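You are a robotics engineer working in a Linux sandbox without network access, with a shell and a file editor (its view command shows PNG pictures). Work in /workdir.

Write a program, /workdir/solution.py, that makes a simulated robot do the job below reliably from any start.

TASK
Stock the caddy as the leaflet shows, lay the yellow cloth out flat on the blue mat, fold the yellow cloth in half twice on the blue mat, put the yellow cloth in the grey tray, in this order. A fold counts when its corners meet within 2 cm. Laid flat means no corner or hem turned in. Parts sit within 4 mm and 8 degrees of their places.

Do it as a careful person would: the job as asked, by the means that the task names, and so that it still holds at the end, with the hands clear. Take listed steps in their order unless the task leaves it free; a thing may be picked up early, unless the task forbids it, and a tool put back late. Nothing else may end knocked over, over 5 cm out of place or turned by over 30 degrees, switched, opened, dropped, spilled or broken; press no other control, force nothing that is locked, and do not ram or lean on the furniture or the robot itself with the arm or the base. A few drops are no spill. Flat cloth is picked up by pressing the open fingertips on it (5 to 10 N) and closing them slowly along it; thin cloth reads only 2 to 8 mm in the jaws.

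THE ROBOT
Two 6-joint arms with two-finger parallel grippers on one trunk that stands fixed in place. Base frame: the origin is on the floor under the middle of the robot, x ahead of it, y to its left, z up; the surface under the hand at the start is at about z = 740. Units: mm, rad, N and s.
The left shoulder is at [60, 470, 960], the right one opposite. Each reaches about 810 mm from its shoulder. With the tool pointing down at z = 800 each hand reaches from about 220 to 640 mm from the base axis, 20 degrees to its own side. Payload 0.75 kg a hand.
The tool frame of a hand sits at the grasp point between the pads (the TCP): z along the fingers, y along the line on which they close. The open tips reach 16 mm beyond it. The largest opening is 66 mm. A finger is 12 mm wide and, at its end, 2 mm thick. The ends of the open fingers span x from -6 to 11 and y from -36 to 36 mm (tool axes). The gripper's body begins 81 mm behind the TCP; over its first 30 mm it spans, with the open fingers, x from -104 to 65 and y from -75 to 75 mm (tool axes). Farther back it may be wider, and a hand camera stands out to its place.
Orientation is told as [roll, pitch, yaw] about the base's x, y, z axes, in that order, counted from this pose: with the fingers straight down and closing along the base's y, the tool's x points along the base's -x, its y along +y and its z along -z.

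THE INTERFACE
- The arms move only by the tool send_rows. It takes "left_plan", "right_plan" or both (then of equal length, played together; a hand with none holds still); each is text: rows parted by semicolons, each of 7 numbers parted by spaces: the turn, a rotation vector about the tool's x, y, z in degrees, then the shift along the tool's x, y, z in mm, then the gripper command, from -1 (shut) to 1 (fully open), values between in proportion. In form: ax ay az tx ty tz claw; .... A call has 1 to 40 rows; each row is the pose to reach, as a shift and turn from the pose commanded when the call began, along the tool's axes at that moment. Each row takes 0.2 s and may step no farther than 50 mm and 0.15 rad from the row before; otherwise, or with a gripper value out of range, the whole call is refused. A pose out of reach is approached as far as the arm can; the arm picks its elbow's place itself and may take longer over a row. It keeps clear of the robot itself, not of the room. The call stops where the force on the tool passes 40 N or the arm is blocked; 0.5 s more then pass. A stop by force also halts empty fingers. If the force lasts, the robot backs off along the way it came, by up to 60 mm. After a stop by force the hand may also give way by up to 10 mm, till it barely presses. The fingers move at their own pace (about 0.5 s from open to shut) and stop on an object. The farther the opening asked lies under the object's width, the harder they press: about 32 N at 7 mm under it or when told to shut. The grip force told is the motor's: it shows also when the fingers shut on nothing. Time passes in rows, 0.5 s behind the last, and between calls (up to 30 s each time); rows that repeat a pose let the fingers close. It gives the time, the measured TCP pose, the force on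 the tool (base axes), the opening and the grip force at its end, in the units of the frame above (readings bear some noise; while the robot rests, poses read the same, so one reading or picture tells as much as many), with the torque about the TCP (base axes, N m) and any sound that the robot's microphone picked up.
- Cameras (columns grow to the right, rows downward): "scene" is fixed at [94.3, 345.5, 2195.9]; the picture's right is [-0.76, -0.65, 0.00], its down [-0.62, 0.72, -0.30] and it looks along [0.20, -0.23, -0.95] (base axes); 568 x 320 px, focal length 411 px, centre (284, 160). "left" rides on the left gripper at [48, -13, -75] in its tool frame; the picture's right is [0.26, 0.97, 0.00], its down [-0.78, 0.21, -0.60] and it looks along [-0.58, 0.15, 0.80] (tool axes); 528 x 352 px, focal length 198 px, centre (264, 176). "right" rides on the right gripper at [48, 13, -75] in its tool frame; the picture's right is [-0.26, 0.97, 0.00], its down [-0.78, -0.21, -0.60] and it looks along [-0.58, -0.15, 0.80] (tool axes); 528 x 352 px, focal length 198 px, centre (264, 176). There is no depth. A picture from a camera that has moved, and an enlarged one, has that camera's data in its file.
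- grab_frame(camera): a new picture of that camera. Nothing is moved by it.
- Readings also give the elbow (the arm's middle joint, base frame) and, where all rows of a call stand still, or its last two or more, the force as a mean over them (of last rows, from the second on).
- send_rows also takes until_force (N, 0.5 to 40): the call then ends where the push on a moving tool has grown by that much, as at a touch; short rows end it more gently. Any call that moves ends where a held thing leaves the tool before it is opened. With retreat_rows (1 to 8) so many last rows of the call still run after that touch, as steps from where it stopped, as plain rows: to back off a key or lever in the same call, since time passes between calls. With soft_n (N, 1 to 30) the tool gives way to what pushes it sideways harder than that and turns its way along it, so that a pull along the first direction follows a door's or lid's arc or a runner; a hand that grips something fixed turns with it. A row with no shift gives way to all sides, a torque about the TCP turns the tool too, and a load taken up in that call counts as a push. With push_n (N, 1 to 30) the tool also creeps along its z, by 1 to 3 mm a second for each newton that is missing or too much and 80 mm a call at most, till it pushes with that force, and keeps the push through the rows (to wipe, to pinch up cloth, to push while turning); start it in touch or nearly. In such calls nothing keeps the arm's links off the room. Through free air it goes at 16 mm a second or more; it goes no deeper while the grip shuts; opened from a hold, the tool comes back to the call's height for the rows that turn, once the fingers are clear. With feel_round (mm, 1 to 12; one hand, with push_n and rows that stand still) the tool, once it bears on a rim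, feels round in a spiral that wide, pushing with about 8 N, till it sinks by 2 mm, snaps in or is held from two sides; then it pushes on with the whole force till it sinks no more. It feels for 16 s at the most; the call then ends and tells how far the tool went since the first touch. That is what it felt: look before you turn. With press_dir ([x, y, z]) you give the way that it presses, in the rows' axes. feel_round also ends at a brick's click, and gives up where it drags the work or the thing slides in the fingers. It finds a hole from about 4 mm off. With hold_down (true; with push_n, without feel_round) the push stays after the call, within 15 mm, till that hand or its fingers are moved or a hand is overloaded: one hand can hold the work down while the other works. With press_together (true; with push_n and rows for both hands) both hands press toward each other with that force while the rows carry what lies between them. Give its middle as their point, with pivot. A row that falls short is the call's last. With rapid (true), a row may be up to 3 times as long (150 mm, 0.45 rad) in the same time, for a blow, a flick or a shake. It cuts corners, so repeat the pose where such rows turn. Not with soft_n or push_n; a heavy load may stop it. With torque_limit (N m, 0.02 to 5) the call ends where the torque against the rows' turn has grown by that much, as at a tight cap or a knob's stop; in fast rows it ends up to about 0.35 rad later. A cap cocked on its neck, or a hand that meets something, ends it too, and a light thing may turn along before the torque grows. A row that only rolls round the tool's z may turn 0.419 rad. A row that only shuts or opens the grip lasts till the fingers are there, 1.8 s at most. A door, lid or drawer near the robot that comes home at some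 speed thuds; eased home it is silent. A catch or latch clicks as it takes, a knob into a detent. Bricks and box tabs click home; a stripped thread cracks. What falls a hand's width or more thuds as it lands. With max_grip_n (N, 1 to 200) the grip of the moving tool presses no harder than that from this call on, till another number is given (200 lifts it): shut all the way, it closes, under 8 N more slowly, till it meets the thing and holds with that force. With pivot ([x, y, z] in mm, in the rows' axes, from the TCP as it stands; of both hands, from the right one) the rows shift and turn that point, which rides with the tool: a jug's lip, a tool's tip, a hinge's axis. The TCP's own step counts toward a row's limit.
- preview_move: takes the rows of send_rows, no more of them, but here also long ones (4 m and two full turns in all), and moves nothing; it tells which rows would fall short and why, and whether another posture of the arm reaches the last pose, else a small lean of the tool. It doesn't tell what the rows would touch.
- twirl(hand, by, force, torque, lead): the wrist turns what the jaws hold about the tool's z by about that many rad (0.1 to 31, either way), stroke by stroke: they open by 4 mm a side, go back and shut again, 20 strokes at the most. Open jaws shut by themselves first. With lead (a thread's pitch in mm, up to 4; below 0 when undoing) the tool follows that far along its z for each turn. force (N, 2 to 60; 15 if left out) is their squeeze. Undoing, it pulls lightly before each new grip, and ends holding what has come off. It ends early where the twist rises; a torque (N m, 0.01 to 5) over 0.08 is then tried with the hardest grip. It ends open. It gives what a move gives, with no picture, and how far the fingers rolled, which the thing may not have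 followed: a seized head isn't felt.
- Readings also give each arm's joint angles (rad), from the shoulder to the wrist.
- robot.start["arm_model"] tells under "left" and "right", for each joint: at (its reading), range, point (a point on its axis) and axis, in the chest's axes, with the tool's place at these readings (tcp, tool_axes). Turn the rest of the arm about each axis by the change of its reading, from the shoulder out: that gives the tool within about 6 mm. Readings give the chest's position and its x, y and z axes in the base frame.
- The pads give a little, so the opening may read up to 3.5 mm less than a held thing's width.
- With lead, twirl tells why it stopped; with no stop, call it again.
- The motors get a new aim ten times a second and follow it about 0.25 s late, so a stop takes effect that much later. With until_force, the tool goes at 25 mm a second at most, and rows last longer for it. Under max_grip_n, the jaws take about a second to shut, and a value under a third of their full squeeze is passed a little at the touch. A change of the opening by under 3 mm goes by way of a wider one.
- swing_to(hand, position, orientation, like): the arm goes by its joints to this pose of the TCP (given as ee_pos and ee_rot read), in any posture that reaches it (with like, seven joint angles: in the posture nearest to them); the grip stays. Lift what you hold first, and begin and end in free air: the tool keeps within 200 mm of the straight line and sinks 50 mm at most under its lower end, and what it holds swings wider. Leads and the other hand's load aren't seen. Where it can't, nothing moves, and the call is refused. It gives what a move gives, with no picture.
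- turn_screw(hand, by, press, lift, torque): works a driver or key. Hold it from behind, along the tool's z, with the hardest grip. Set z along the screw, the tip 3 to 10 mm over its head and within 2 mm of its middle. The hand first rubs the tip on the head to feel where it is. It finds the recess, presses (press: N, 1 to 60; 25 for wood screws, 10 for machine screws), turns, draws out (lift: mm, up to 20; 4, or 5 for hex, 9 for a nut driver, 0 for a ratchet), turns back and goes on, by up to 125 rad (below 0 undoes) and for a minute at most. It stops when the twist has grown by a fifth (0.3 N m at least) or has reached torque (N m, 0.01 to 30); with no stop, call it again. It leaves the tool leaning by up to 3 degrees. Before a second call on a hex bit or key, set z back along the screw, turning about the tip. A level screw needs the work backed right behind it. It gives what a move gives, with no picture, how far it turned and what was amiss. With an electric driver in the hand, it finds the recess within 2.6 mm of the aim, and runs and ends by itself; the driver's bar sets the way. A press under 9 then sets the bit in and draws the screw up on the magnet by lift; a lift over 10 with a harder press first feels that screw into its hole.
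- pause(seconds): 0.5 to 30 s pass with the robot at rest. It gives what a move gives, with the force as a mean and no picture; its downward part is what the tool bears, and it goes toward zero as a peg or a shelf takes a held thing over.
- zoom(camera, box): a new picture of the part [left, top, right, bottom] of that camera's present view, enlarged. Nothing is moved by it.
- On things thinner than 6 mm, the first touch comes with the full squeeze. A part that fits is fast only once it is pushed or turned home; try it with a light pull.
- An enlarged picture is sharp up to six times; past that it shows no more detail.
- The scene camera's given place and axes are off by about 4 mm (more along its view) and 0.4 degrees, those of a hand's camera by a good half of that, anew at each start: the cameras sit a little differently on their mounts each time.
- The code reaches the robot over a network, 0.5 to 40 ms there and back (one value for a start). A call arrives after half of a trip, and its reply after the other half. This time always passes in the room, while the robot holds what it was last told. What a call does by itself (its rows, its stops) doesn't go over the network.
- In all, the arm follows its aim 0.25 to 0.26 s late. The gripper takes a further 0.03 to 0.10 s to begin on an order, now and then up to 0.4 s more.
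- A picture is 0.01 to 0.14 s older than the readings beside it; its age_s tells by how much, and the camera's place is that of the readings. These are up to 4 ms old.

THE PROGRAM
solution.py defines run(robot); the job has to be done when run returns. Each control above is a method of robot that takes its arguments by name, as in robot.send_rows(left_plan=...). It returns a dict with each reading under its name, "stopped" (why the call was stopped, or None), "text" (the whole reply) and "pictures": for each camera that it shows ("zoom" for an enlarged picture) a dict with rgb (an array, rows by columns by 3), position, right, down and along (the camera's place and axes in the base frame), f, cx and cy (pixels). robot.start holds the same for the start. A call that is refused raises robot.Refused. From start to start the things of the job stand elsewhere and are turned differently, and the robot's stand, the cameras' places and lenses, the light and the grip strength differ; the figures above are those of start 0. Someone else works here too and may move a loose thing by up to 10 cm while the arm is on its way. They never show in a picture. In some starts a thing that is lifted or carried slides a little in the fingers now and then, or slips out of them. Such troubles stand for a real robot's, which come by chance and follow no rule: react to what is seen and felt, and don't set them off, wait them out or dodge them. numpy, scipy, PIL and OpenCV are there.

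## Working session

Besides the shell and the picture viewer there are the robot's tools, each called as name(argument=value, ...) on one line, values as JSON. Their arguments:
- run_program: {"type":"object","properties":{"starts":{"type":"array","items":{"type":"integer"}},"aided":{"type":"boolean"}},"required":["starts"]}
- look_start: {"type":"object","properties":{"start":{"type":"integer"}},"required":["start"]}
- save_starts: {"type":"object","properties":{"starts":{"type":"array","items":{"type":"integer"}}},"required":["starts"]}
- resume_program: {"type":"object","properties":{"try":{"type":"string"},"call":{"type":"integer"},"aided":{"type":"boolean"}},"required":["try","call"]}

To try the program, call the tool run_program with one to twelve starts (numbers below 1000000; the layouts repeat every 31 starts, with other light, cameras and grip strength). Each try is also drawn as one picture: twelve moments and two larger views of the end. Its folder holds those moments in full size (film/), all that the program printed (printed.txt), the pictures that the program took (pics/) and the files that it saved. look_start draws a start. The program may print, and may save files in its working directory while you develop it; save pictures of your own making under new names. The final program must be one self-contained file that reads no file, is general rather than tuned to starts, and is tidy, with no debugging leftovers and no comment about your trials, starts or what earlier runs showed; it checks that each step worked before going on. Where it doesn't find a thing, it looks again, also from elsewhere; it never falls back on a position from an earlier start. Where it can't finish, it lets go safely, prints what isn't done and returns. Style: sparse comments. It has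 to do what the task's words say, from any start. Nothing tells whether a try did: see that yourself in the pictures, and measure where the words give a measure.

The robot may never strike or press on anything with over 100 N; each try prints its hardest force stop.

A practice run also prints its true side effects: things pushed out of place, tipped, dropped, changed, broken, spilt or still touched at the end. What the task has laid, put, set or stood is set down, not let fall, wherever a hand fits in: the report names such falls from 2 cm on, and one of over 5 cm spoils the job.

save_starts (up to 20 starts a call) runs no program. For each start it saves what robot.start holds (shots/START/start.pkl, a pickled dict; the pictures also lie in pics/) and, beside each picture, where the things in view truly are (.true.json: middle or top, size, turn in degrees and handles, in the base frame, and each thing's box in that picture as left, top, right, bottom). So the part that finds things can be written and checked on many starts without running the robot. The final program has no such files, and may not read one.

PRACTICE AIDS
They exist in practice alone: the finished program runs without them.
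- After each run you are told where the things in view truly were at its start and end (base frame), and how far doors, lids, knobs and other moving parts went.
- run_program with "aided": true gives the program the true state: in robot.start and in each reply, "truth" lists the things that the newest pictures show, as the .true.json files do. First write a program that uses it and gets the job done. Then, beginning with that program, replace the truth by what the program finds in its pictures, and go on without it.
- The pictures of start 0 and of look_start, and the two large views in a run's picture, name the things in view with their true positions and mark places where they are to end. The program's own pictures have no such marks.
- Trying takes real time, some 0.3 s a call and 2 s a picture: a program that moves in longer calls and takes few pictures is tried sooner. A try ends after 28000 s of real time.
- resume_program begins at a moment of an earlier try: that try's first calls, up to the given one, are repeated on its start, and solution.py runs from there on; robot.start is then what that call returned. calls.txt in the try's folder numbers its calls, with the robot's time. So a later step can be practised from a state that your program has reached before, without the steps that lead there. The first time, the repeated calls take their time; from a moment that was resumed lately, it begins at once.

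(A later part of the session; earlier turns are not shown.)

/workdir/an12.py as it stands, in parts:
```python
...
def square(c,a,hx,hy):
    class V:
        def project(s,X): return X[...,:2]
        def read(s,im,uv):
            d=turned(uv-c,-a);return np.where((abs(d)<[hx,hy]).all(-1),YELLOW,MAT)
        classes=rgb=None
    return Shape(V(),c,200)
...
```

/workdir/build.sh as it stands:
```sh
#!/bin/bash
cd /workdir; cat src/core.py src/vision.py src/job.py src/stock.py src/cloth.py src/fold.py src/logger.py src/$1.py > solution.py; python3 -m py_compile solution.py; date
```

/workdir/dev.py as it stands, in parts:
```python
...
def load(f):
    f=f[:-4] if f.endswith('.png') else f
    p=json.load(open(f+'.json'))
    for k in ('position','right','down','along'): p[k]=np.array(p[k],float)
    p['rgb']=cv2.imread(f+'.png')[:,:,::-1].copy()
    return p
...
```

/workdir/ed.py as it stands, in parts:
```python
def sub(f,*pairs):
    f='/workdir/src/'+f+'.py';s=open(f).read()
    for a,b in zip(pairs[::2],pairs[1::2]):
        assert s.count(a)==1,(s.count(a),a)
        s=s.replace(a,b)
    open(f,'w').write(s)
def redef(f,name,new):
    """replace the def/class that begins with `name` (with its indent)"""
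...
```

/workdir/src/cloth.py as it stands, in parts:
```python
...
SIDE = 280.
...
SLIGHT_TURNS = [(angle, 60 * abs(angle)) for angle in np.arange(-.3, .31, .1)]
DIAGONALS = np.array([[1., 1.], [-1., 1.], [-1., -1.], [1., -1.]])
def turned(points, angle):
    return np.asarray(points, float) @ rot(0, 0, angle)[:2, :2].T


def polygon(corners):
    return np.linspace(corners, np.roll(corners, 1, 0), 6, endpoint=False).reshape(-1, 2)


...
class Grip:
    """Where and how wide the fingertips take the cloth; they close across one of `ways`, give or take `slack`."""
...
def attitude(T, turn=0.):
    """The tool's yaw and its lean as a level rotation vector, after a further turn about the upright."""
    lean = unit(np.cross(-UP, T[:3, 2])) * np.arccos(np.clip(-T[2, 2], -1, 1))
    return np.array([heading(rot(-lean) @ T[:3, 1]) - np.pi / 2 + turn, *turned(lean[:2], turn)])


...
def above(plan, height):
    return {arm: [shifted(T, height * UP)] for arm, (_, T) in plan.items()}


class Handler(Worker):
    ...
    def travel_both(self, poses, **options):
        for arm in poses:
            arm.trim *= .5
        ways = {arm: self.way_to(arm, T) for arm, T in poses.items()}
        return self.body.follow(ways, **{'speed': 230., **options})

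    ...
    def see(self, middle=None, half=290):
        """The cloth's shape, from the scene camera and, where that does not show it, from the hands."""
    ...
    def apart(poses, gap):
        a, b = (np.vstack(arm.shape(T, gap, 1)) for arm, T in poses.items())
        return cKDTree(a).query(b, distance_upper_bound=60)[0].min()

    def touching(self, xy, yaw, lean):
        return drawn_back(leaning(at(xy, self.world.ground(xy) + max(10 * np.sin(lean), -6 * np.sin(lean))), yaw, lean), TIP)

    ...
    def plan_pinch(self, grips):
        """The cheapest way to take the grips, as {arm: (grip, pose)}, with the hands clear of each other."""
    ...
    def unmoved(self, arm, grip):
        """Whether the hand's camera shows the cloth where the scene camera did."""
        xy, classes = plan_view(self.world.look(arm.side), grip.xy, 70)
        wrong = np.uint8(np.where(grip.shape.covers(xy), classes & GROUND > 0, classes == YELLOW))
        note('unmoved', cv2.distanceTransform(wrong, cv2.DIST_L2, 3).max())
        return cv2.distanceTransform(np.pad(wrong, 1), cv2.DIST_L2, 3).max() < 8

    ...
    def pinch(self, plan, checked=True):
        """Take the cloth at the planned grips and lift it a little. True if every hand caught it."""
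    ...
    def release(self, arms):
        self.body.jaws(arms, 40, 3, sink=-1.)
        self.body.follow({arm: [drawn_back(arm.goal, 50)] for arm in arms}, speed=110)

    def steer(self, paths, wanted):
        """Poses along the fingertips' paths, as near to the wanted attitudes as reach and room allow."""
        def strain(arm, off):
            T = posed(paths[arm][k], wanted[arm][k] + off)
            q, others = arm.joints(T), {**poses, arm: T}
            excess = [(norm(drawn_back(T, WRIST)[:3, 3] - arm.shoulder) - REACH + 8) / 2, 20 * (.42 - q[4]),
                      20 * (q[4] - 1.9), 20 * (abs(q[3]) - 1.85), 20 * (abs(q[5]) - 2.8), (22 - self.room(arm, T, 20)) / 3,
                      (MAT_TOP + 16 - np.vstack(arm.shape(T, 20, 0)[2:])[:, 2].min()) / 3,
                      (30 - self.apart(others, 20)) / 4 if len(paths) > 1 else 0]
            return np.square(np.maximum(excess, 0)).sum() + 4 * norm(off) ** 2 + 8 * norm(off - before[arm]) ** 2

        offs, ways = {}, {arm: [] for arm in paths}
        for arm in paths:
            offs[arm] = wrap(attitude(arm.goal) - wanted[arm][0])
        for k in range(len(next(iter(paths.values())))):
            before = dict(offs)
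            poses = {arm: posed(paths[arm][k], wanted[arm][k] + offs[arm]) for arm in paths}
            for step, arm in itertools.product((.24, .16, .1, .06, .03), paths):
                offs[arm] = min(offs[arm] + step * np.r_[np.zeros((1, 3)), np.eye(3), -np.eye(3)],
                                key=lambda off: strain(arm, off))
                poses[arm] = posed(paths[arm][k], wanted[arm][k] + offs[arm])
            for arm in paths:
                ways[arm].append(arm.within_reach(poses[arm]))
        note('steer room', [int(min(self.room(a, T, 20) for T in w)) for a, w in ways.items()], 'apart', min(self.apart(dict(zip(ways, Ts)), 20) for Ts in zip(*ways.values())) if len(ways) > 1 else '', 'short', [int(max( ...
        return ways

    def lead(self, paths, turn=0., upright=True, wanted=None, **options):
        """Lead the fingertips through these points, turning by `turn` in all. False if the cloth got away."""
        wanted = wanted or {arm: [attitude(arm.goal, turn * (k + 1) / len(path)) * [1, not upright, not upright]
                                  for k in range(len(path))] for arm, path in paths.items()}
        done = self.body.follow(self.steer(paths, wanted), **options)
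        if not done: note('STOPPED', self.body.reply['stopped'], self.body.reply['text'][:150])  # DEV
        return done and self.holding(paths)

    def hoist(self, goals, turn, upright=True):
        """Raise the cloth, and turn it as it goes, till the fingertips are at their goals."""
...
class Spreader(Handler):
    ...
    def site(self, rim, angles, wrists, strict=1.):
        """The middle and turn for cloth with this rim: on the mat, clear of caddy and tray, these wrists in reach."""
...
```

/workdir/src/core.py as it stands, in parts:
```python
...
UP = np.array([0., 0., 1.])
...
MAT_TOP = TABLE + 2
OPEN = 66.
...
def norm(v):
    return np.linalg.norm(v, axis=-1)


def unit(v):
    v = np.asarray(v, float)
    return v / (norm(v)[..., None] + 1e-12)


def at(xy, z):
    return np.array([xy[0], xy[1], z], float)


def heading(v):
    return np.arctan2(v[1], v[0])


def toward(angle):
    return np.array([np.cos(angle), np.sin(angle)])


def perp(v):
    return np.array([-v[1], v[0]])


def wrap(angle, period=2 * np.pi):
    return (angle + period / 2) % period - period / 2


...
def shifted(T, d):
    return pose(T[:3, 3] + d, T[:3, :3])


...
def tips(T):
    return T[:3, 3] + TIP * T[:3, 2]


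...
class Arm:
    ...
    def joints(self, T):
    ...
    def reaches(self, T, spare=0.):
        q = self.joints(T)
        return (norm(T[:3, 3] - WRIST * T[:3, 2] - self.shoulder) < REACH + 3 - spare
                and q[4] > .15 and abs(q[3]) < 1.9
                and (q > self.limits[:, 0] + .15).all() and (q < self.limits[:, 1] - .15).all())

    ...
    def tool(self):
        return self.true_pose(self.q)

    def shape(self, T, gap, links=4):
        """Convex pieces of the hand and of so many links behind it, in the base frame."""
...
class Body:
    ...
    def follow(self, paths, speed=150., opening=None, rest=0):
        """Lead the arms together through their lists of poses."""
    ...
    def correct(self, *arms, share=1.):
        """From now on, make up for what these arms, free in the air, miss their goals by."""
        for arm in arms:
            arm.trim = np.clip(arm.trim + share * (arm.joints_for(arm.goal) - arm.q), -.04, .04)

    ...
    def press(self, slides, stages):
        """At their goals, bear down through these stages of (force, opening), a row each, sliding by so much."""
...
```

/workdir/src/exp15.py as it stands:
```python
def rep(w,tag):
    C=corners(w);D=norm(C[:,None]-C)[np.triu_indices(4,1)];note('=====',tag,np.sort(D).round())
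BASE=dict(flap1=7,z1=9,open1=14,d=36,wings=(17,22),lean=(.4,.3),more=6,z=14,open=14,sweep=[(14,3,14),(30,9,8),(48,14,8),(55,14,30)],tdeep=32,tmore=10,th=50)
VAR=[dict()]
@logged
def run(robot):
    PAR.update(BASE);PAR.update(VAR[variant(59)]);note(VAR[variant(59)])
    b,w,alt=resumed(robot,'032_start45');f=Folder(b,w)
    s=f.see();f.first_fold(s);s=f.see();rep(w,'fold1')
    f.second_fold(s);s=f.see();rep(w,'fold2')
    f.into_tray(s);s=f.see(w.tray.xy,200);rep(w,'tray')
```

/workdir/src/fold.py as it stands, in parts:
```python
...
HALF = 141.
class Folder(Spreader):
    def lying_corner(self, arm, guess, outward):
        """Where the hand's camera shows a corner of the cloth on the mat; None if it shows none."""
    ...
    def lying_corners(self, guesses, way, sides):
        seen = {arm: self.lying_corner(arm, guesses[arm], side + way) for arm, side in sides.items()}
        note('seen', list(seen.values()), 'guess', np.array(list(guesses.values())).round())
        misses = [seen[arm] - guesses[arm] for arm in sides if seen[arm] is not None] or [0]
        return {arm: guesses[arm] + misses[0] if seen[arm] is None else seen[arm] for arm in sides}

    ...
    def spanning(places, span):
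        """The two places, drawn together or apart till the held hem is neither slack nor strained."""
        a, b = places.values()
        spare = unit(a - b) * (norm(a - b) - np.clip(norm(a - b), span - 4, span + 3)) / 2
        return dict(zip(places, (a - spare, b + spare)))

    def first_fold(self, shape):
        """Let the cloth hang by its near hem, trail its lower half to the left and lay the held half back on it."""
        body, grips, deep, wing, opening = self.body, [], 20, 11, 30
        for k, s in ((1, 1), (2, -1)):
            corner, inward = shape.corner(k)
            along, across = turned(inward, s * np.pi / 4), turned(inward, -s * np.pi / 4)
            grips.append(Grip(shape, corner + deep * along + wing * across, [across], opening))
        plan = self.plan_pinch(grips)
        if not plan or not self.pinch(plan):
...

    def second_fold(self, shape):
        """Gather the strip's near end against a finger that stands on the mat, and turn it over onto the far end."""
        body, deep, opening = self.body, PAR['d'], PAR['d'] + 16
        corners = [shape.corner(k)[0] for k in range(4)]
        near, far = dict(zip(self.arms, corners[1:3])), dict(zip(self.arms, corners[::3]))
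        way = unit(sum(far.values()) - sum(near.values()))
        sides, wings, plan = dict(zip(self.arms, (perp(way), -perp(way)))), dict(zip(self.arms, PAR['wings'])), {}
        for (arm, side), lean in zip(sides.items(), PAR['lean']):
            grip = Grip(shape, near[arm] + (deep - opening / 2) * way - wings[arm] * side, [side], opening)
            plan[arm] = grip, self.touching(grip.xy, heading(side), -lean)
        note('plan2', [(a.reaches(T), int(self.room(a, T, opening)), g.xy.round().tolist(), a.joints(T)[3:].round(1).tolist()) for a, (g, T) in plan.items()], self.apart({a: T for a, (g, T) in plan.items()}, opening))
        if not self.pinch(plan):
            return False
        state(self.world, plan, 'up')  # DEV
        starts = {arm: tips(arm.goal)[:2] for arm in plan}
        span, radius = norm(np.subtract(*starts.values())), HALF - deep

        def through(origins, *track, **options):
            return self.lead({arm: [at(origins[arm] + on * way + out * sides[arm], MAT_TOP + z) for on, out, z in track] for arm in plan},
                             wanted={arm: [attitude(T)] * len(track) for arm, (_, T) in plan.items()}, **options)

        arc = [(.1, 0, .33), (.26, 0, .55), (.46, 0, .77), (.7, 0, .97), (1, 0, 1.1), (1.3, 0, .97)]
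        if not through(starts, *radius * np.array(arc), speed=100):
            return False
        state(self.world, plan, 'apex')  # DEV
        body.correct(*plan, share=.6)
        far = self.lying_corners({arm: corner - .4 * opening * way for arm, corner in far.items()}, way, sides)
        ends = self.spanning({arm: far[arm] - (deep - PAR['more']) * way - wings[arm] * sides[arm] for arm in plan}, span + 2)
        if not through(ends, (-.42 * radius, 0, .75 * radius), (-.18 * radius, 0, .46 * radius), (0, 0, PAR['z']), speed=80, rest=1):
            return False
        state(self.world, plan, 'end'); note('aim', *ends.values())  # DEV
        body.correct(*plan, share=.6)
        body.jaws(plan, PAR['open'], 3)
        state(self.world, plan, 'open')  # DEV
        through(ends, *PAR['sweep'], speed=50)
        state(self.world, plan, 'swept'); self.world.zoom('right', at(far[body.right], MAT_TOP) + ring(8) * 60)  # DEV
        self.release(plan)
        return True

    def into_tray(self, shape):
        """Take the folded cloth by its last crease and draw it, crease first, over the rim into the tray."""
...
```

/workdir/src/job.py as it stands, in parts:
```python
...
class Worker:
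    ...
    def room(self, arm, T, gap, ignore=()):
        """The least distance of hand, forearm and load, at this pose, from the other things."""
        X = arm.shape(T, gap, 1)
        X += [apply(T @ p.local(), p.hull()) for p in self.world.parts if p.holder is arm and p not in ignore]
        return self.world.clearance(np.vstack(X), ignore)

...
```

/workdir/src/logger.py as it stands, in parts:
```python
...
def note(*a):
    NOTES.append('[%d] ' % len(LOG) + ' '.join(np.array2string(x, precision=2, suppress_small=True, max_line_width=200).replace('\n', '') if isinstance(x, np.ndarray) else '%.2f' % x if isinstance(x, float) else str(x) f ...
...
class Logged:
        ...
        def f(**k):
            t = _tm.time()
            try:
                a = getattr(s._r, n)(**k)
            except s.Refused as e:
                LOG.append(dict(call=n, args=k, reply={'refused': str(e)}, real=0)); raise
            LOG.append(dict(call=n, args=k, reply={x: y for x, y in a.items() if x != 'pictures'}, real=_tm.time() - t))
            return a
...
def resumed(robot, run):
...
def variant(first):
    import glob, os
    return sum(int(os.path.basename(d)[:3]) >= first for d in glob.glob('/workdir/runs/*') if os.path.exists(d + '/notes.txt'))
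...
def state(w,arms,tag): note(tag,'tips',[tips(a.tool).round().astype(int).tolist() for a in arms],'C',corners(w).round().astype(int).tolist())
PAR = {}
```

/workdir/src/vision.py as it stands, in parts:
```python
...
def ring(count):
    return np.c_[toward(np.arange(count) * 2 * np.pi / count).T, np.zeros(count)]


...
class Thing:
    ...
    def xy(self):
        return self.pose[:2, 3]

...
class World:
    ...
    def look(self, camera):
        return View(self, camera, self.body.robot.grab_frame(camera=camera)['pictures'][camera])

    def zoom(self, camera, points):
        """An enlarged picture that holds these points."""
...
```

```bash
cd /workdir && cat ex.sh ed.py dry.py t.py tops.py; python3 -c "
import json,glob
d=json.load(open(glob.glob('shots/0/pics/*scene*true.json')[0]))
print(json.dumps(d)[:3000])"; cat runs/059_start45/notes.txt | cut -c1-260
```

```text
#!/bin/bash
# ex.sh runs... : notes + tops + hand pictures
cd /workdir
for r in "$@"; do grep -v -e '^\[5\] cloth' -e real -e lies runs/$r*/notes.txt; done
python3 - "$@" <<'P'
from dev import *
import sys
rows=[]
for r in sys.argv[1:]:
    d=glob.glob('runs/'+r+'*')[0];ims=[]
    for k,l in enumerate(runlog(d)):
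        f=d+'/top_%03d.png'%(k+1)
        if os.path.exists(f):
            if k<6: continue
            t=cv2.imread(f)[:,:,::-1]
            m=(t[...,0].astype(int)-t[...,2]>90);y,x=[int(np.clip(np.median(c),h,len(t)-h)) for c,h in zip(np.nonzero(m),(150,188))]
            ims.append(cv2.resize(t[y-150:y+150,x-187:x+188],(312,250),interpolation=cv2.INTER_AREA))
        elif 'file' in l: ims.append(cv2.resize(cv2.imread(l['file'])[:,44:-44,::-1],(312,250),interpolation=cv2.INTER_AREA))
        else: continue
        cv2.putText(ims[-1],str(k+1),(3,16),0,.6,(255,255,255),2)
    rows+=ims+[np.zeros((9,9,3),np.uint8)]*(-len(ims)%6)
save('v/a.png',tile(rows,6))
P
def sub(f,*pairs):
    f='/workdir/src/'+f+'.py';s=open(f).read()
    for a,b in zip(pairs[::2],pairs[1::2]):
        assert s.count(a)==1,(s.count(a),a)
        s=s.replace(a,b)
    open(f,'w').write(s)
def redef(f,name,new):
    """replace the def/class that begins with `name` (with its indent)"""
    f='/workdir/src/'+f+'.py';L=open(f).read().split('\n')
    k=[i for i,l in enumerate(L) if l.startswith(name)];assert len(k)==1,(name,k)
    i=k[0];ind=len(name)-len(name.lstrip());j=i+1
    while j<len(L) and (not L[j].strip() or len(L[j])-len(L[j].lstrip())>ind): j+=1
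    while not L[j-1].strip(): j-=1
    L[i:j]=new.strip('\n').split('\n') if new else []
    open(f,'w').write('\n'.join(L))
# dry run: a kinematic robot that shows stored pictures
from hv import *
class Dry:
    Refused=Exception
    def __init__(s,b): s.b=b;s.start=b.robot.start;s.t=0
    def send_rows(s,**k):
        r=dict(stopped=None,text='',time_s=s.t)
        for h,a in s.b.arms.items():
            T,g=a.read,a.gap
            if h+'_plan' in k:
                v=np.array(k[h+'_plan'].split(';')[-1].split(),float);q=a.joints(a.aim@pose(v[3:6],rot(np.radians(v[:3]))));T=a.forward(q-a.lead(q,a.way));g=max(2,(v[6]+1)*33)
            r.update({h+'_ee_pos':T[:3,3],h+'_ee_rot':Rotation.from_matrix(T[:3,:3]@DOWN).as_euler('xyz'),h+'_finger_gap':g,h+'_contact_force':[0,0,0]})
        return r
    def grab_frame(s,camera,box=None):
        if camera=='scene': p=s.pic
        else:
            a=s.b.arms[camera];C=a.read@a.mount;p=dict(s.start['pictures'][camera],position=C[:3,3],right=C[:3,0],down=C[:3,1],along=C[:3,2]);p['rgb']=0*p['rgb']
        return dict(pictures={camera:p,'zoom':p})
    zoom=grab_frame
import lib
def dry(run,call,base=None):
    b,w=world_of(base or run);L=runlog('runs/'+run);b.take([l['reply'] for l in L[:call] if 'left_ee_pos' in l['reply']][-1])
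    for a in b.arms.values(): a.aim=a.read;a.goal=a.tool
    b.robot=Dry(b);b.robot.pic=load(L[call-1]['file']);lib.show=lambda *a:0;lib.state=lambda *a:0
    return b,w
if __name__=='__main__':
    for run,call in (('031_start10',241),('031_start13',212),('031_start5',261),('031_start12',254)):
        b,w=dry(run,call);f=Folder(b,w);NOTES.clear()
        def stop(a): Folder.put_down(f,a);raise StopIteration
        f.put_down=stop
        try: f.flatten()
        except StopIteration: pass
        print('\n'.join(n for n in NOTES if 'press' not in n and 'shut' not in n and 'room [60, 60]' not in n and 'unmoved' not in n))
from dry import *
exec(open('src/exp15.py').read());PAR.update(BASE);Folder.unmoved=lambda *a:True
for run,call,fn in (('042_start45',5,'first_fold'),('042_start45',26,'second_fold'),('056_start45',23,'into_tray')):
    b,w=dry(run,call,'032_start45');f=Folder(b,w);NOTES.clear()
    s=f.see();getattr(f,fn)(s);print(fn,*[n for n in NOTES if 'steer' in n or 'plan' in n or 'site' in n],[a.q[3:] for a in f.arms],sep='\n')
from dev import *
import sys
rows=[[cv2.resize(cv2.imread(f)[30:-30,30:-30,::-1],(int(sys.argv[1]),)*2,interpolation=cv2.INTER_AREA) for f in sorted(glob.glob(r+'/top_*.png'))] for r in sys.argv[2:]]
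n=min(max(map(len,rows)),1900//int(sys.argv[1]));ims=[]
for r in rows: ims+=r+[np.zeros((9,9,3),np.uint8)]*(-len(r)%n)
save('v/a.png',tile(ims,n))
{"time_s": 0.0, "things": [{"name": "cleaning caddy", "centre": [337.0, 392.0, 757.0], "size": [190.0, 124.0, 34.0], "yaw": -90.0, "tilt": 0, "foot_top_z": [740.0, 774.0], "box": [190, 223, 256, 290]}, {"name": "alcohol dispenser", "centre": [497.0, 369.0, 789.0], "size": [52.0, 52.0, 98.0], "yaw": 37.0, "tilt": 0, "foot_top_z": [740.0, 838.0], "box": [184, 210, 203, 229]}, {"name": "flux remover can", "centre": [498.0, 217.0, 804.0], "size": [42.0, 42.0, 125.0], "yaw": -12.0, "tilt": 0, "foot_top_z": [742.0, 867.0], "box": [214, 178, 227, 195]}, {"name": "lacquer bottle", "centre": [482.0, 449.0, 786.0], "size": [38.0, 38.0, 92.0], "yaw": 27.0, "tilt": 0, "foot_top_z": [740.0, 832.0], "box": [172, 233, 188, 247]}, {"name": "swab tube", "centre": [571.0, 330.0, 792.0], "size": [34.0, 34.0, 104.0], "yaw": 67.0, "tilt": 0, "foot_top_z": [740.0, 844.0], "box": [177, 188, 194, 204]}, {"name": "flux bottle", "centre": [430.0, 539.0, 790.0], "size": [27.0, 27.0, 100.0], "yaw": 180.0, "tilt": 0, "foot_top_z": [740.0, 840.0], "box": [166, 266, 179, 275]}, {"name": "solder tube", "centre": [517.0, 121.0, 782.0], "size": [22.0, 22.0, 80.0], "yaw": 8.0, "tilt": 0, "foot_top_z": [742.0, 822.0], "box": [234, 158, 242, 170]}, {"name": "yellow cloth", "centre": [602.0, -264.0, 756.0], "corners": [[521.0, -316.0, 747.0], [588.0, -356.0, 744.0], [731.0, -220.0, 741.0], [621.0, -170.0, 769.0]], "top_z": 792.0, "own_corners": [[558.0, -303.0, 741.0], [620.0, -352.0, 751.0], [721.0, -196.0, 741.0], [554.0, -226.0, 747.0]], "lies_open": 0.27, "box": [256, 65, 314, 100]}, {"name": "blue mat", "top": [425.0, 60.0, 742.0], "size": [390.0, 390.0], "yaw":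 -90.0}, {"name": "clean tray", "top": [358.0, -275.0, 744.0], "size": [209.0, 209.0], "yaw": -90.0}, {"name": "grey tray", "centre": [358.0, -275.0, 750.0], "size": [215.0, 215.0, 20.0], "yaw": -90.0, "tilt": 0, "foot_top_z": [740.0, 760.0], "box": [301, 99, 379, 155]}]}
[0] {}
[3] site 2.64 [385.02  -9.67] 0.00
[5] cloth [[ 235  106  746] [ 260 -178  748] [ 526 -150  766] [ 516  119  743]] 0.95 766.00 area 275.63 [281 286 268 271]
[5] plan 2.52 [('left', [259.0, 91.0], 0, 11, 30), ('right', [280.0, -163.0], 0, 5, 30)]
[7] unmoved 4.775
[8] unmoved 0.955
[11] press left [ 2.04 -2.02  2.92] 21.20 30
[11] press right [-0.69 -0.33  0.79] 14.90 30
[12] nipped [2.0, 2.0] [[2.0, -4.0, 3.0], [-1.0, -0.0, 1.0]]
[13] up tips [[259, 91, 766], [279, -162, 764]] C [[257, 104, 764], [274, -172, 757], [524, -162, 753], [503, 119, 743]]
[13] site 76.59 [397.02 -27.67] 1.57
[13] steer room [33, 49] apart 31.55 short [0, 0] end [[-1, -24, -4], [-1, 14, -13]]
[14] hang tips [[273, -105, 1017], [524, -106, 1014]] C [[259, -108, 1010], [536, -113, 1008], [535, -112, 759], [256, -116, 772]]
[14] steer room [60, 60] apart 28.78 short [0, 0] end [[1, -8, -3], [0, 25, -21]]
[15] steer room [59, 60] apart 29.07 short [0, 0] end [[0, -3, -3], [0, 20, -8]]
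[16] mid tips [[271, -18, 824], [525, -14, 826]] C [[257, -20, 817], [537, -19, 818], [537, -100, 743], [257, -100, 745]]
[18] seen [array([257., -99.]), array([536., -97.])] guess [[259. -98.] [535. -98.]]
[18] steer room [24, 60] apart 33.63 short [0, 0] end [[4, -3, 0], [0, 14, -4]]
[19] z38 tips [[271, -68, 781], [526, -63, 783]] C [[258, -71, 775], [537, -69, 775], [537, -100, 743], [257, -100, 745]]
[19] aim [268. -70.] [525. -68.]
[21] seen [array([257., -99.]), array([537., -97.])] guess [[257. -99.] [536. -97.]]
[21] steer room [25, 60] apart 37.74 short [0, 0] end [[0, -6, 0], [0, 10, -2]]
[22] z9 tips [[271, -92, 751], [525, -88, 753]] C [[257, -94, 745], [537, -94, 745], [535, -114, 743], [255, -101, 742]]
[22] aim [268.39 -92.  ] [525.61 -90.  ]
[23] open tips [[267, -95, 750], [525, -91, 747]] C [[259, -104, 745], [538, -97, 743], [536, -114, 743], [255, -100, 744]]
[28] cloth [[ 261 -108  747] [ 538  -96  743] [ 536 -114  743] [ 255  -99  744]] 0.49 758.00 area 197.32 [ 11 277  18 281]
[28] ===== fold1 [ 11.  18. 275. 277. 281. 283.]
[28] plan2 [(np.True_, 13, [267.0, 12.0], [-0.5, 0.4, -2.2]), (np.True_, 11, [265.0, -94.0], [0.4, 0.4, 2.2])] 42.97
[30] unmoved 2.3243
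[31] unmoved 3.2793
[34] press left [ 2.37 -1.24  2.52] 15.80 52
[34] press right [-1.78 -1.3   0.  ] 13.70 52
[35] nipped [10.5, 6.6] [[6.0, 1.0, 3.0], [2.0, -2.0, 0.0]]
[36] up tips [[267, 14, 768], [266, -93, 765]] C [[266, -115, 773], [515, -102, 744], [515, -118, 743], [237, -81, 743]]
[36] steer room [24, 22] apart 42.47 short [0, 0] end [[0, 0, 0], [0, 0, 0]]
[37] apex tips [[404, 11, 843], [402, -95, 843]] C [[403, -117, 850], [515, -102, 745], [514, -118, 743], [363, -1, 751]]
[39] seen [array([524.,  22.]), array([ 513., -115.])] guess [[ 523.   25.] [ 516. -115.]]
[39] steer room [60, 60] apart 39.91 short [0, 0] end [[0, 0, 0], [0, 0, 0]]
[40] end tips [[495, 9, 757], [482, -92, 757]] C [[483, -115, 765], [515, -103, 744], [514, -118, 743], [397, -3, 757]]
[40] aim [494.16   7.48] [482.87 -95.13]
[41] open tips [[495, 9, 757], [483, -92, 757]] C [[474, -118, 772], [518, -105, 749], [514, -118, 743], [397, -3, 755]]
[41] steer room [60, 60] apart 51.39 short [0, 0] end [[0, -7, -6], [0, 0, 0]]
[42] swept tips [[547, 21, 769], [538, -110, 771]] C [[532, -137, 785], [552, -120, 748], [548, -126, 743], [444, -20, 753]]
[47] cloth [[ 546 -139  762] [ 552 -121  745] [ 549 -125  743] [ 445  -19  753]] 0.26 768.00 area 143.18 [157  25   5 148]
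[47] ===== fold2 [  5.  24.  25. 148. 149. 157.]
[49] unmoved 1.91
[52] press right [2.19 1.52 1.99] 16.80 48
[53] nipped [8.6] [[4.0, 1.0, 2.0]]
[54] up tips [[428, -60, 761]] C [[547, -135, 760], [549, -116, 745], [546, -121, 743], [432, -24, 759]]
[55] steer room [43] apart  short [0] end [[-1, 0, 0]]
[56] gate tips [[357, -219, 792]] C [[450, -136, 762], [436, -124, 746], [439, -128, 743], [321, -207, 781]]
[57] steer room [13] apart  short [0] end [[0, 0, 0]]
[58] laid tips [[355, -417, 760]] C [[431, -296, 761], [416, -290, 749], [419, -294, 745], [318, -406, 754]]
[63] cloth [[ 431 -295  761] [ 416 -289  749] [ 419 -293  745] [ 317 -405  752]] 0.26 761.00 area 145.75 [158  20   6 151]
[63] ===== tray [  6.  20.  20. 152. 153. 159.]
[63] real 250.40 cpu 6.31
```

```bash
cd /workdir && python3 - <<'P'
from ed import *
sub('cloth','def steer(self, paths, wanted):','def steer(self, paths, wanted, level=None):',
"""            return np.square(np.maximum(excess, 0)).sum() + 4""","""            if level is not None:
                slope = T[2, 1] * np.sign(T[:2, 1] @ level)
                excess += [20 * (.03 - slope), 5 * (slope - .05)]
            return np.square(np.maximum(excess, 0)).sum() + 4""",
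"def lead(self, paths, turn=0., upright=True, wanted=None, **options):","def lead(self, paths, turn=0., upright=True, wanted=None, level=None, **options):",
"self.steer(paths, wanted), **options","self.steer(paths, wanted, level), **options")
redef('fold','    def first_fold','''
    def pinch_corners(self, plan, corners):
        """Pinch as planned beside these corners, each given with its outward direction, as the hands see them."""
        self.travel_both({arm: way[0] for arm, way in above(plan, 55).items()}, opening=OPEN)
        for (arm, (grip, T)), (corner, inward) in zip(plan.items(), corners):
            seen = self.lying_corner(arm, corner, -inward)
            note('refine', arm.side, corner, seen)
            if seen is None or norm(seen - corner) > 16:
                if not self.unmoved(arm, grip):
                    return False
            else:
                plan[arm] = grip, shifted(T, at(.8 * (seen - corner), 0))
        return self.pinch(plan, checked=False)

    def smooth(self, arms, way, opening):
        """Pin the cloth with one finger while the other strokes it out along `way`."""
        body, force = self.body, PAR['F']
        body.press(dict.fromkeys(arms, 0 * UP), [(force / 2, 0), (force, 0)])
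        state(self.world, arms, 'pinned'); note('force', [(a.force[2], round(float(a.tool[2, 1] * np.sign(a.tool[:2, 1] @ way)), 2)) for a in arms])  # DEV
        body.press(dict.fromkeys(arms, at(way, 0) * opening / 2), np.linspace((force, 0), (force - 2, opening), 8))
        state(self.world, arms, 'smoothed'); note('force', [a.force[2] for a in arms])  # DEV

    def first_fold(self, shape):
        """Let the cloth hang by its near hem, trail its lower half to the left and lay the held half back on it."""
        body, grips, deep, wing, opening = self.body, [], 20, 11, 30
        for k, s in ((1, 1), (2, -1)):
            corner, inward = shape.corner(k)
            along, across = turned(inward, s * np.pi / 4), turned(inward, -s * np.pi / 4)
            grips.append(Grip(shape, corner + deep * along + wing * across, [across], opening))
        plan = self.plan_pinch(grips)
        if not plan or not self.pinch_corners(plan, [shape.corner(1), shape.corner(2)]):
            return False
        state(self.world, plan, 'up')  # DEV
        middle, angle = self.site(polygon(DIAGONALS * [HALF, SIDE + 20] / 2), [(np.pi / 2 + a, c) for a, c in SLIGHT_TURNS],
                                  [[(-40, 130), (50, -120)], [(70, -130), (-50, 140)]])
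        away, chord = toward(angle), np.subtract(*(tips(arm.goal)[:2] for arm in plan))
        span, crease, sides = norm(chord), middle + HALF / 2 * away, dict(zip(plan, (perp(away), -perp(away))))
        taken = deep + opening / 2
        length = SIDE - taken
        height = length / 2 + 14
        lying = length - height

        def through(*track, **options):
            return self.lead({arm: [at(crease + side * span / 2 - back * away, MAT_TOP + z) for back, z in track]
                              for arm, side in sides.items()}, **options)

        if not (self.hoist(dict.fromkeys(plan, at(crease - (lying + 40) * away, MAT_TOP + length + 30)),
                           wrap(heading(perp(away)) - heading(chord)))
                and not state(self.world, plan, 'hang')  # DEV
                and through((lying + 40, length + 12), (lying - 15, length - 25), (lying - 79, length - 80),
                            (0, height), speed=120)):
            return False
        body.correct(*plan, share=.6)
        if not through((.25 * height, .8 * height), (.45 * height, .6 * height), speed=100):
            return False
        state(self.world, plan, 'mid')  # DEV
        corners = {arm: crease - HALF * away + side * (span / 2 + wing) for arm, side in sides.items()}
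        for track in ([(12, 38)], [(0, 18), (0, 5)]):
            body.correct(*plan, share=.6)
            corners = self.lying_corners(corners, -away, sides)
            ends = self.spanning({arm: corners[arm] + (taken - PAR['more1']) * away - wing * side for arm, side in sides.items()}, span)
            if not self.lead({arm: [at(end + short * away, MAT_TOP + z) for short, z in track] for arm, end in ends.items()},
                             level=-away, speed=70):
                return False
            state(self.world, plan, 'z%d' % track[-1][1]); note('aim', *ends.values())  # DEV
        self.smooth(plan, -away, PAR['open1'])
        self.release(plan)
        return True
''')
redef('fold','    def second_fold','''
    def second_fold(self, shape):
        """Gather the strip's near end against a finger that stands on the mat, and turn it over onto the far end."""
        body, deep, opening = self.body, PAR['d'], PAR['d'] + PAR['out']
        corners = [shape.corner(k)[0] for k in range(4)]
        near, far = dict(zip(self.arms, corners[1:3])), dict(zip(self.arms, corners[::3]))
        way = unit(sum(far.values()) - sum(near.values()))
        sides, wings, plan = dict(zip(self.arms, (perp(way), -perp(way)))), dict(zip(self.arms, PAR['wings'])), {}
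        for (arm, side), lean in zip(sides.items(), PAR['lean']):
            grip = Grip(shape, near[arm] + (deep - opening / 2) * way - wings[arm] * side, [side], opening)
            plan[arm] = grip, self.touching(grip.xy, heading(side), -lean)
        note('plan2', [(a.reaches(T), int(self.room(a, T, opening)), g.xy.round().tolist(), a.joints(T)[3:].round(1).tolist()) for a, (g, T) in plan.items()], self.apart({a: T for a, (g, T) in plan.items()}, opening))
        if not self.pinch_corners(plan, [shape.corner(1), shape.corner(2)]):
            return False
        state(self.world, plan, 'up'); self.world.look('right')  # DEV
        starts = {arm: tips(arm.goal)[:2] for arm in plan}
        span, radius = norm(np.subtract(*starts.values())), HALF - deep

        def through(origins, *track, **options):
            return self.lead({arm: [at(origins[arm] + on * way, MAT_TOP + z) for on, z in track] for arm in plan},
                             wanted={arm: [attitude(T)] * len(track) for arm, (_, T) in plan.items()}, level=way, **options)

        arc = [(.1, .33), (.26, .55), (.46, .77), (.7, .97), (1, 1.1), (1.3, .97)]
        if not through(starts, *radius * np.array(arc), speed=100):
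            return False
        state(self.world, plan, 'apex')  # DEV
        far = {arm: corner - .4 * opening * way for arm, corner in far.items()}
        for track in ([(-.42 * radius, .75 * radius), (-.15 * radius, .42 * radius)], [(0, 22), (0, 9)]):
            body.correct(*plan, share=.6)
            far = self.lying_corners(far, way, sides)
            ends = self.spanning({arm: far[arm] - (deep - PAR['more']) * way - wings[arm] * sides[arm] for arm in plan}, span + 2)
            if not through(ends, *track, speed=80):
                return False
            state(self.world, plan, 'end'); note('aim', *ends.values())  # DEV
        self.smooth(plan, way, PAR['open'])
        through(ends, (PAR['open'] / 2, 14), (PAR['open'] / 2 + 12, 24), (PAR['open'] / 2 + 16, 45), speed=60)
        state(self.world, plan, 'off')  # DEV
        through(ends, (-12, 45), (-12, 40), speed=60, opening=0, rest=2)
        self.world.look('right')  # DEV
        through(ends, (-12, 9), speed=60)
        self.smooth(plan, way, OPEN)
        body.follow({arm: [shifted(arm.goal, 50 * UP)] for arm in plan}, speed=90)
        state(self.world, plan, 'swept'); self.world.zoom('right', at(far[body.right], MAT_TOP) + ring(8) * 60)  # DEV
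        return True
''')
open('src/exp15.py','w').write('''def rep(w,tag):
    C=corners(w);D=norm(C[:,None]-C)[np.triu_indices(4,1)];note('=====',tag,np.sort(D).round())
BASE=dict(F=9,more1=3,open1=40,d=36,out=12,wings=(17,28),lean=(.5,.2),more=4,open=40,tdeep=32,tmore=10,th=50)
VAR=[dict()]*9
@logged
def run(robot):
    PAR.update(BASE);PAR.update(VAR[variant(60)]);note(VAR[variant(60)])
    b,w,alt=resumed(robot,'032_start45');f=Folder(b,w)
    s=f.see();f.first_fold(s);s=f.see();rep(w,'fold1')
    f.second_fold(s);s=f.see();rep(w,'fold2')
''')
P
./build.sh exp15 && python3 t.py 2>&1 | cut -c1-200 | tail -32
```

```text
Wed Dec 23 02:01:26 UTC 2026
first_fold
[0] plan 2.52 [('left', [259.0, 91.0], 0, 11, 30), ('right', [280.0, -163.0], 0, 5, 30)]
[0] site 72.93 [397.02 -33.67] 1.57
[0] steer room [33, 45] apart 31.36 short [0, 0] end [[-1, -25, -4], [-1, 12, -13]]
[0] steer room [60, 60] apart 28.92 short [0, 0] end [[1, -9, -3], [0, 29, -16]]
[0] steer room [60, 60] apart 33.86 short [0, 0] end [[0, -5, -1], [0, 20, -5]]
[0] steer room [18, 60] apart 27.19 short [0, 0] end [[1, -5, -4], [9, 3, -10]]
[0] steer room [23, 60] apart 29.91 short [0, 0] end [[13, -4, -2], [8, 1, -10]]
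[array([ 0.09,  1.32, -1.45]), array([-0.1 ,  1.06, -2.68])]
second_fold
[0] plan2 [(np.True_, 31, [282.0, 30.0], [-0.9, 0.4, -1.7]), (np.True_, 21, [278.0, -62.0], [0.2, 0.6, 2.6])] 32.42
[0] steer room [40, 31] apart 31.29 short [0, 0] end [[-3, -2, 0], [2, 0, -1]]
[0] steer room [60, 60] apart 36.75 short [0, 0] end [[-3, -2, 0], [2, 0, -1]]
[0] steer room [60, 60] apart 36.75 short [0, 0] end [[-3, -2, 0], [2, 0, -1]]
[0] steer room [60, 60] apart 42.27 short [0, 0] end [[0, -8, -4], [2, 0, -1]]
[0] steer room [60, 60] apart 41.03 short [0, 0] end [[0, -4, -2], [2, 0, -1]]
[0] steer room [60, 60] apart 37.73 short [0, 0] end [[0, -2, -2], [2, 0, -1]]
[array([-0.42,  1.06, -1.92]), array([0.16, 1.11, 2.18])]
into_tray
[0] steer room [43] apart  short [0] end [[0, 0, 0]]
[0] steer room [13] apart  short [0] end [[0, 0, 0]]
[array([0.07, 1.63, 0.03]), array([ 0.02,  0.7 , -0.  ])]
```

resume_program(try="032_start45", call=276, aided=true)

```text
start 45: the program ran to its end; ended at 448 s after 24 calls; force stops 0; side effects: none; picture: runs/060_start45/film.png
truly, at the start (base frame, mm): cleaning caddy middle [335.0, 417.0, 757.0], turned 80.0 degrees; alcohol dispenser middle [383.0, 232.0, 789.0], turned -150.0 degrees; flux remover can middle [557.0, 330.0, 802.0], turned -53.0 degrees; lacquer bottle middle [452.0, 410.0, 786.0], turned -99.0 degrees; swab tube middle [566.0, 34.0, 794.0], turned 178.0 degrees; flux bottle middle [463.0, 266.0, 790.0], turned -80.0 degrees; solder tube middle [603.0, 207.0, 780.0], turned -58.0 degrees; yellow cloth middle [613.0, -384.0, 758.0], its own corners [[575.0, -414.0, 741.0], [633.0, -459.0, 743.0], [700.0, -308.0, 741.0], [555.0, -353.0, 746.0]], 27% lying open; blue mat top [425.0, -40.0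, 742.0], turned -90.0 degrees; clean tray top [358.0, -375.0, 744.0], turned -90.0 degrees; grey tray middle [358.0, -375.0, 750.0], turned -90.0 degrees
truly, at the end (base frame, mm): cleaning caddy middle [335.0, 417.0, 757.0], turned 80.0 degrees; alcohol dispenser middle [299.0, 361.0, 794.0], turned -137.0 degrees; flux remover can middle [310.0, 429.0, 807.0], turned -107.0 degrees; lacquer bottle middle [318.0, 486.0, 791.0], turned 169.0 degrees; swab tube middle [360.0, 351.0, 797.0], turned 64.0 degrees; flux bottle middle [371.0, 417.0, 795.0], turned -62.0 degrees; solder tube middle [382.0, 476.0, 785.0], turned -45.0 degrees; yellow cloth middle [376.0, -27.0, 744.0], its own corners [[236.0, 104.0, 745.0], [248.0, -167.0, 743.0], [527.0, -157.0, 753.0], [500.0, 124.0, 743.0]], 93% lying open; blue mat top [425.0, -40.0, 742.0], turned -90.0 degrees; clean tray top [358.0, -375.0, 744.0], turned -90.0 degrees; grey tray middle [358.0, -375.0, 750.0], turned -90.0 degrees
```

```bash
cd /workdir && ./ex.sh 060 | grep -v steer | cut -c1-200
```

```text
[0] {}
[3] site 2.64 [385.02  -9.67] 0.00
[5] plan 2.52 [('left', [259.0, 91.0], 0, 11, 30), ('right', [280.0, -163.0], 0, 5, 30)]
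[7] refine left [237.97 100.09] [236. 107.]
[8] refine right [ 260.76 -175.63] [ 261. -176.]
[12] press left [-0.13  0.13  3.  ] 21.30 30
[12] press right [-1.32 -1.71  0.7 ] 14.10 30
[14] nipped [1.6, 0.0] [[2.0, -0.0, 3.0], [-3.0, -0.0, 1.0]]
[14] MISSED [1.6, 0.0]
[19] cloth [[ 232  104  745] [ 244 -166  743] [ 523 -156  753] [ 496  124  743]] 0.93 755.00 area 274.46 [264 271 279 282]
[19] ===== fold1 [265. 271. 279. 282. 385. 391.]
[19] plan2 [(np.True_, -21, [236.0, 77.0], [-1.4, 0.2, -1.4]), (np.True_, 1, [254.0, -141.0], [0.3, 0.4, 2.2])] inf
[21] refine left [222.35  93.04] None
[22] unmoved 11.3336
[24] cloth [[ 232  104  745] [ 244 -166  743] [ 523 -156  753] [ 496  124  743]] 0.93 755.00 area 274.46 [264 271 279 282]
[24] ===== fold2 [265. 271. 279. 282. 385. 391.]
```

View /workdir/v/a.png

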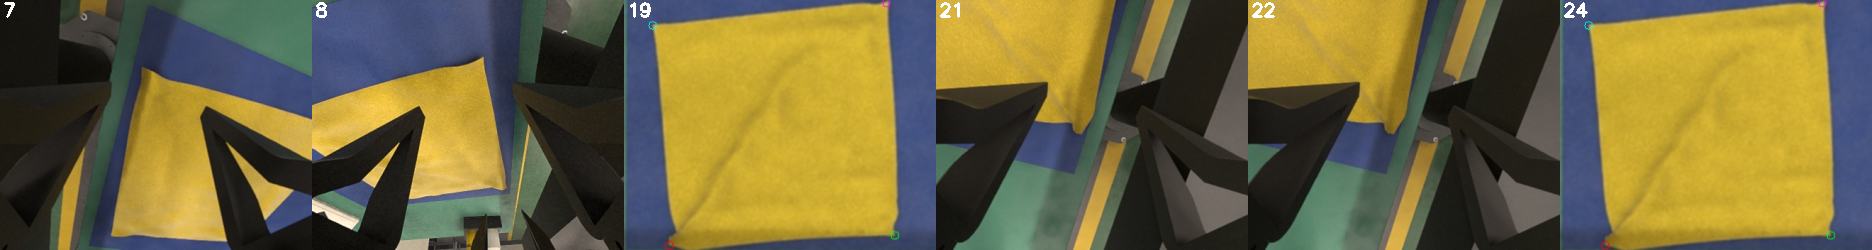

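```bash
cd /workdir && cat nip.py; python3 nip.py 060:10:17; python3 nip.py 059:10:14; sed -n 10,18p runs/060_start45/calls.txt | cut -c1-200; cat pst.py
```

```text
from dev import *
import sys
for a in sys.argv[1:]:
    r,i,j=a.split(':');d=glob.glob('runs/'+r+'*')[0];L=runlog(d)
    for k in range(int(i),int(j)+1):
        l=L[k-1];c=[t for t in l['reply'].get('truth',[]) if t['name']=='yellow cloth']
        if c and 'right_ee_pos' in l['reply']:
            C=np.array(c[0]['own_corners']);p=np.array(l['reply']['right_ee_pos']);n=np.sort(np.linalg.norm(C-p,axis=1).argsort()[:2])
            print(r,k,p,l['reply']['right_ee_rot'],C[n].astype(int).tolist(),l['reply']['right_finger_gap'],l['reply']['right_contact_force'],l['reply']['right_wrist_torque'],l['reply']['right_gripper_force'])
060 10 [ 283.6 -164.5  788.3] [-0.01, -0.12, 1.667] [[264, -179, 748], [530, -151, 766]] 30.0 [0.9, 0.5, 1.8] [-0.15, 0.06, 0.04] 0.0
060 11 [ 282.4 -166.3  762.1] [-0.007, -0.115, 1.674] [[264, -179, 743], [530, -151, 766]] 30.0 [0.6, 1.3, 2.0] [-0.08, 0.07, 0.05] 0.2
060 12 [ 281.7 -167.   760.7] [-0.005, -0.115, 1.672] [[263, -180, 742], [530, -151, 766]] 30.0 [1.6, 0.6, 14.1] [-0.05, -0.22, 0.01] 0.4
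060 13 [ 280.4 -165.6  761.2] [-0.009, -0.119, 1.669] [[278, -179, 742], [528, -156, 753]] 3.1 [-0.7, 0.4, 4.3] [-0.1, 0.12, -0.04] 0.0
060 14 [ 280.4 -165.5  761.2] [-0.009, -0.119, 1.673] [[268, -172, 746], [527, -156, 753]] 0.0 [0.3, 1.3, 11.8] [-0.02, -0.09, 0.08] 20.1
060 15 [ 285.6 -161.8  771. ] [-0.022, -0.127, 1.67] [[248, -167, 743], [526, -157, 753]] 0.0 [-1.5, 0.3, -3.6] [0.12, -0.08, -0.01] 21.0
060 16 [ 287.2 -161.4  772.4] [-0.024, -0.129, 1.668] [[248, -167, 743], [527, -157, 753]] 40.2 [0.9, 1.7, -3.6] [0.05, -0.08, -0.03] 0.1
060 17 [ 283.6 -169.9  817.9] [-0.012, -0.125, 1.67] [[248, -167, 743], [527, -157, 753]] 40.2 [-0.3, -0.6, -3.9] [0.1, -0.12, 0.03] 0.0
059 10 [ 281.9 -165.6  761.2] [-0.003, -0.115, 1.671] [[264, -179, 742], [530, -151, 766]] 30.0 [-0.4, -1.4, 4.8] [-0.19, 0.03, 0.03] 0.0
059 11 [ 282.  -165.3  760.8] [-0.011, -0.114, 1.676] [[265, -178, 742], [530, -151, 766]] 30.0 [2.5, 1.6, 14.9] [-0.09, -0.11, 0.07] 0.0
059 12 [ 281.5 -165.2  760.8] [-0.012, -0.115, 1.679] [[278, -173, 742], [528, -162, 753]] 2.0 [0.9, 1.9, 21.0] [-0.28, 0.05, 0.08] 12.6
059 13 [ 282.  -163.9  781.3] [-0.014, -0.119, 1.674] [[278, -172, 757], [528, -162, 753]] 2.0 [-0.4, 3.0, -3.3] [0.15, -0.07, -0.06] 12.3
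059 14 [ 524.1 -109.6 1030.5] [-0.269, 0.232, 3.11] [[263, -108, 1010], [540, -113, 1008]] 2.0 [1.8, 1.0, 2.7] [-0.05, 0.15, -0.04] 12.0
10 20.0 s grab_frame
11 24.0 s send_rows
12 24.0 s grab_frame
13 26.6 s send_rows
14 26.6 s grab_frame
15 29.2 s send_rows
16 29.2 s grab_frame
17 31.6 s send_rows
18 31.6 s grab_frame
import re,glob,sys,numpy as np
for r in sorted(sum([glob.glob('runs/'+a+'*') for a in sys.argv[1:]],[])):
    out={'left':[],'right':[]};pr={};plan=plan if 'plan' in dir() else {}
    for l in open(r+'/notes.txt'):
        w=l.split(' ',2)
        if len(w)<3: continue
        if w[1]=='plan' and '(' in l: plan={p[0]:p for p in eval(l[l.index('[('):])};pr={};plan=plan if 'plan' in dir() else {}
        if w[1]=='press':
            v=[float(x) for x in re.findall(r'-?\d+\.?\d*',w[2])];pr[w[2].split()[0]]=v
        if w[1]=='shut': sh=eval(w[2])
        if w[1]=='pinched':
            for (a,v),g,s in zip(pr.items(),eval(w[2]),sh):
                p=plan.get(a,[0]*5);out[a].append('%so%d,l%d,z%.1f,f%d'%('MISS:' if g<.6 else '',p[4],p[3],s[2],v[5]))
            pr={};plan={}
    for a in out: print(r[5:],a[0],' '.join(out[a]))
```

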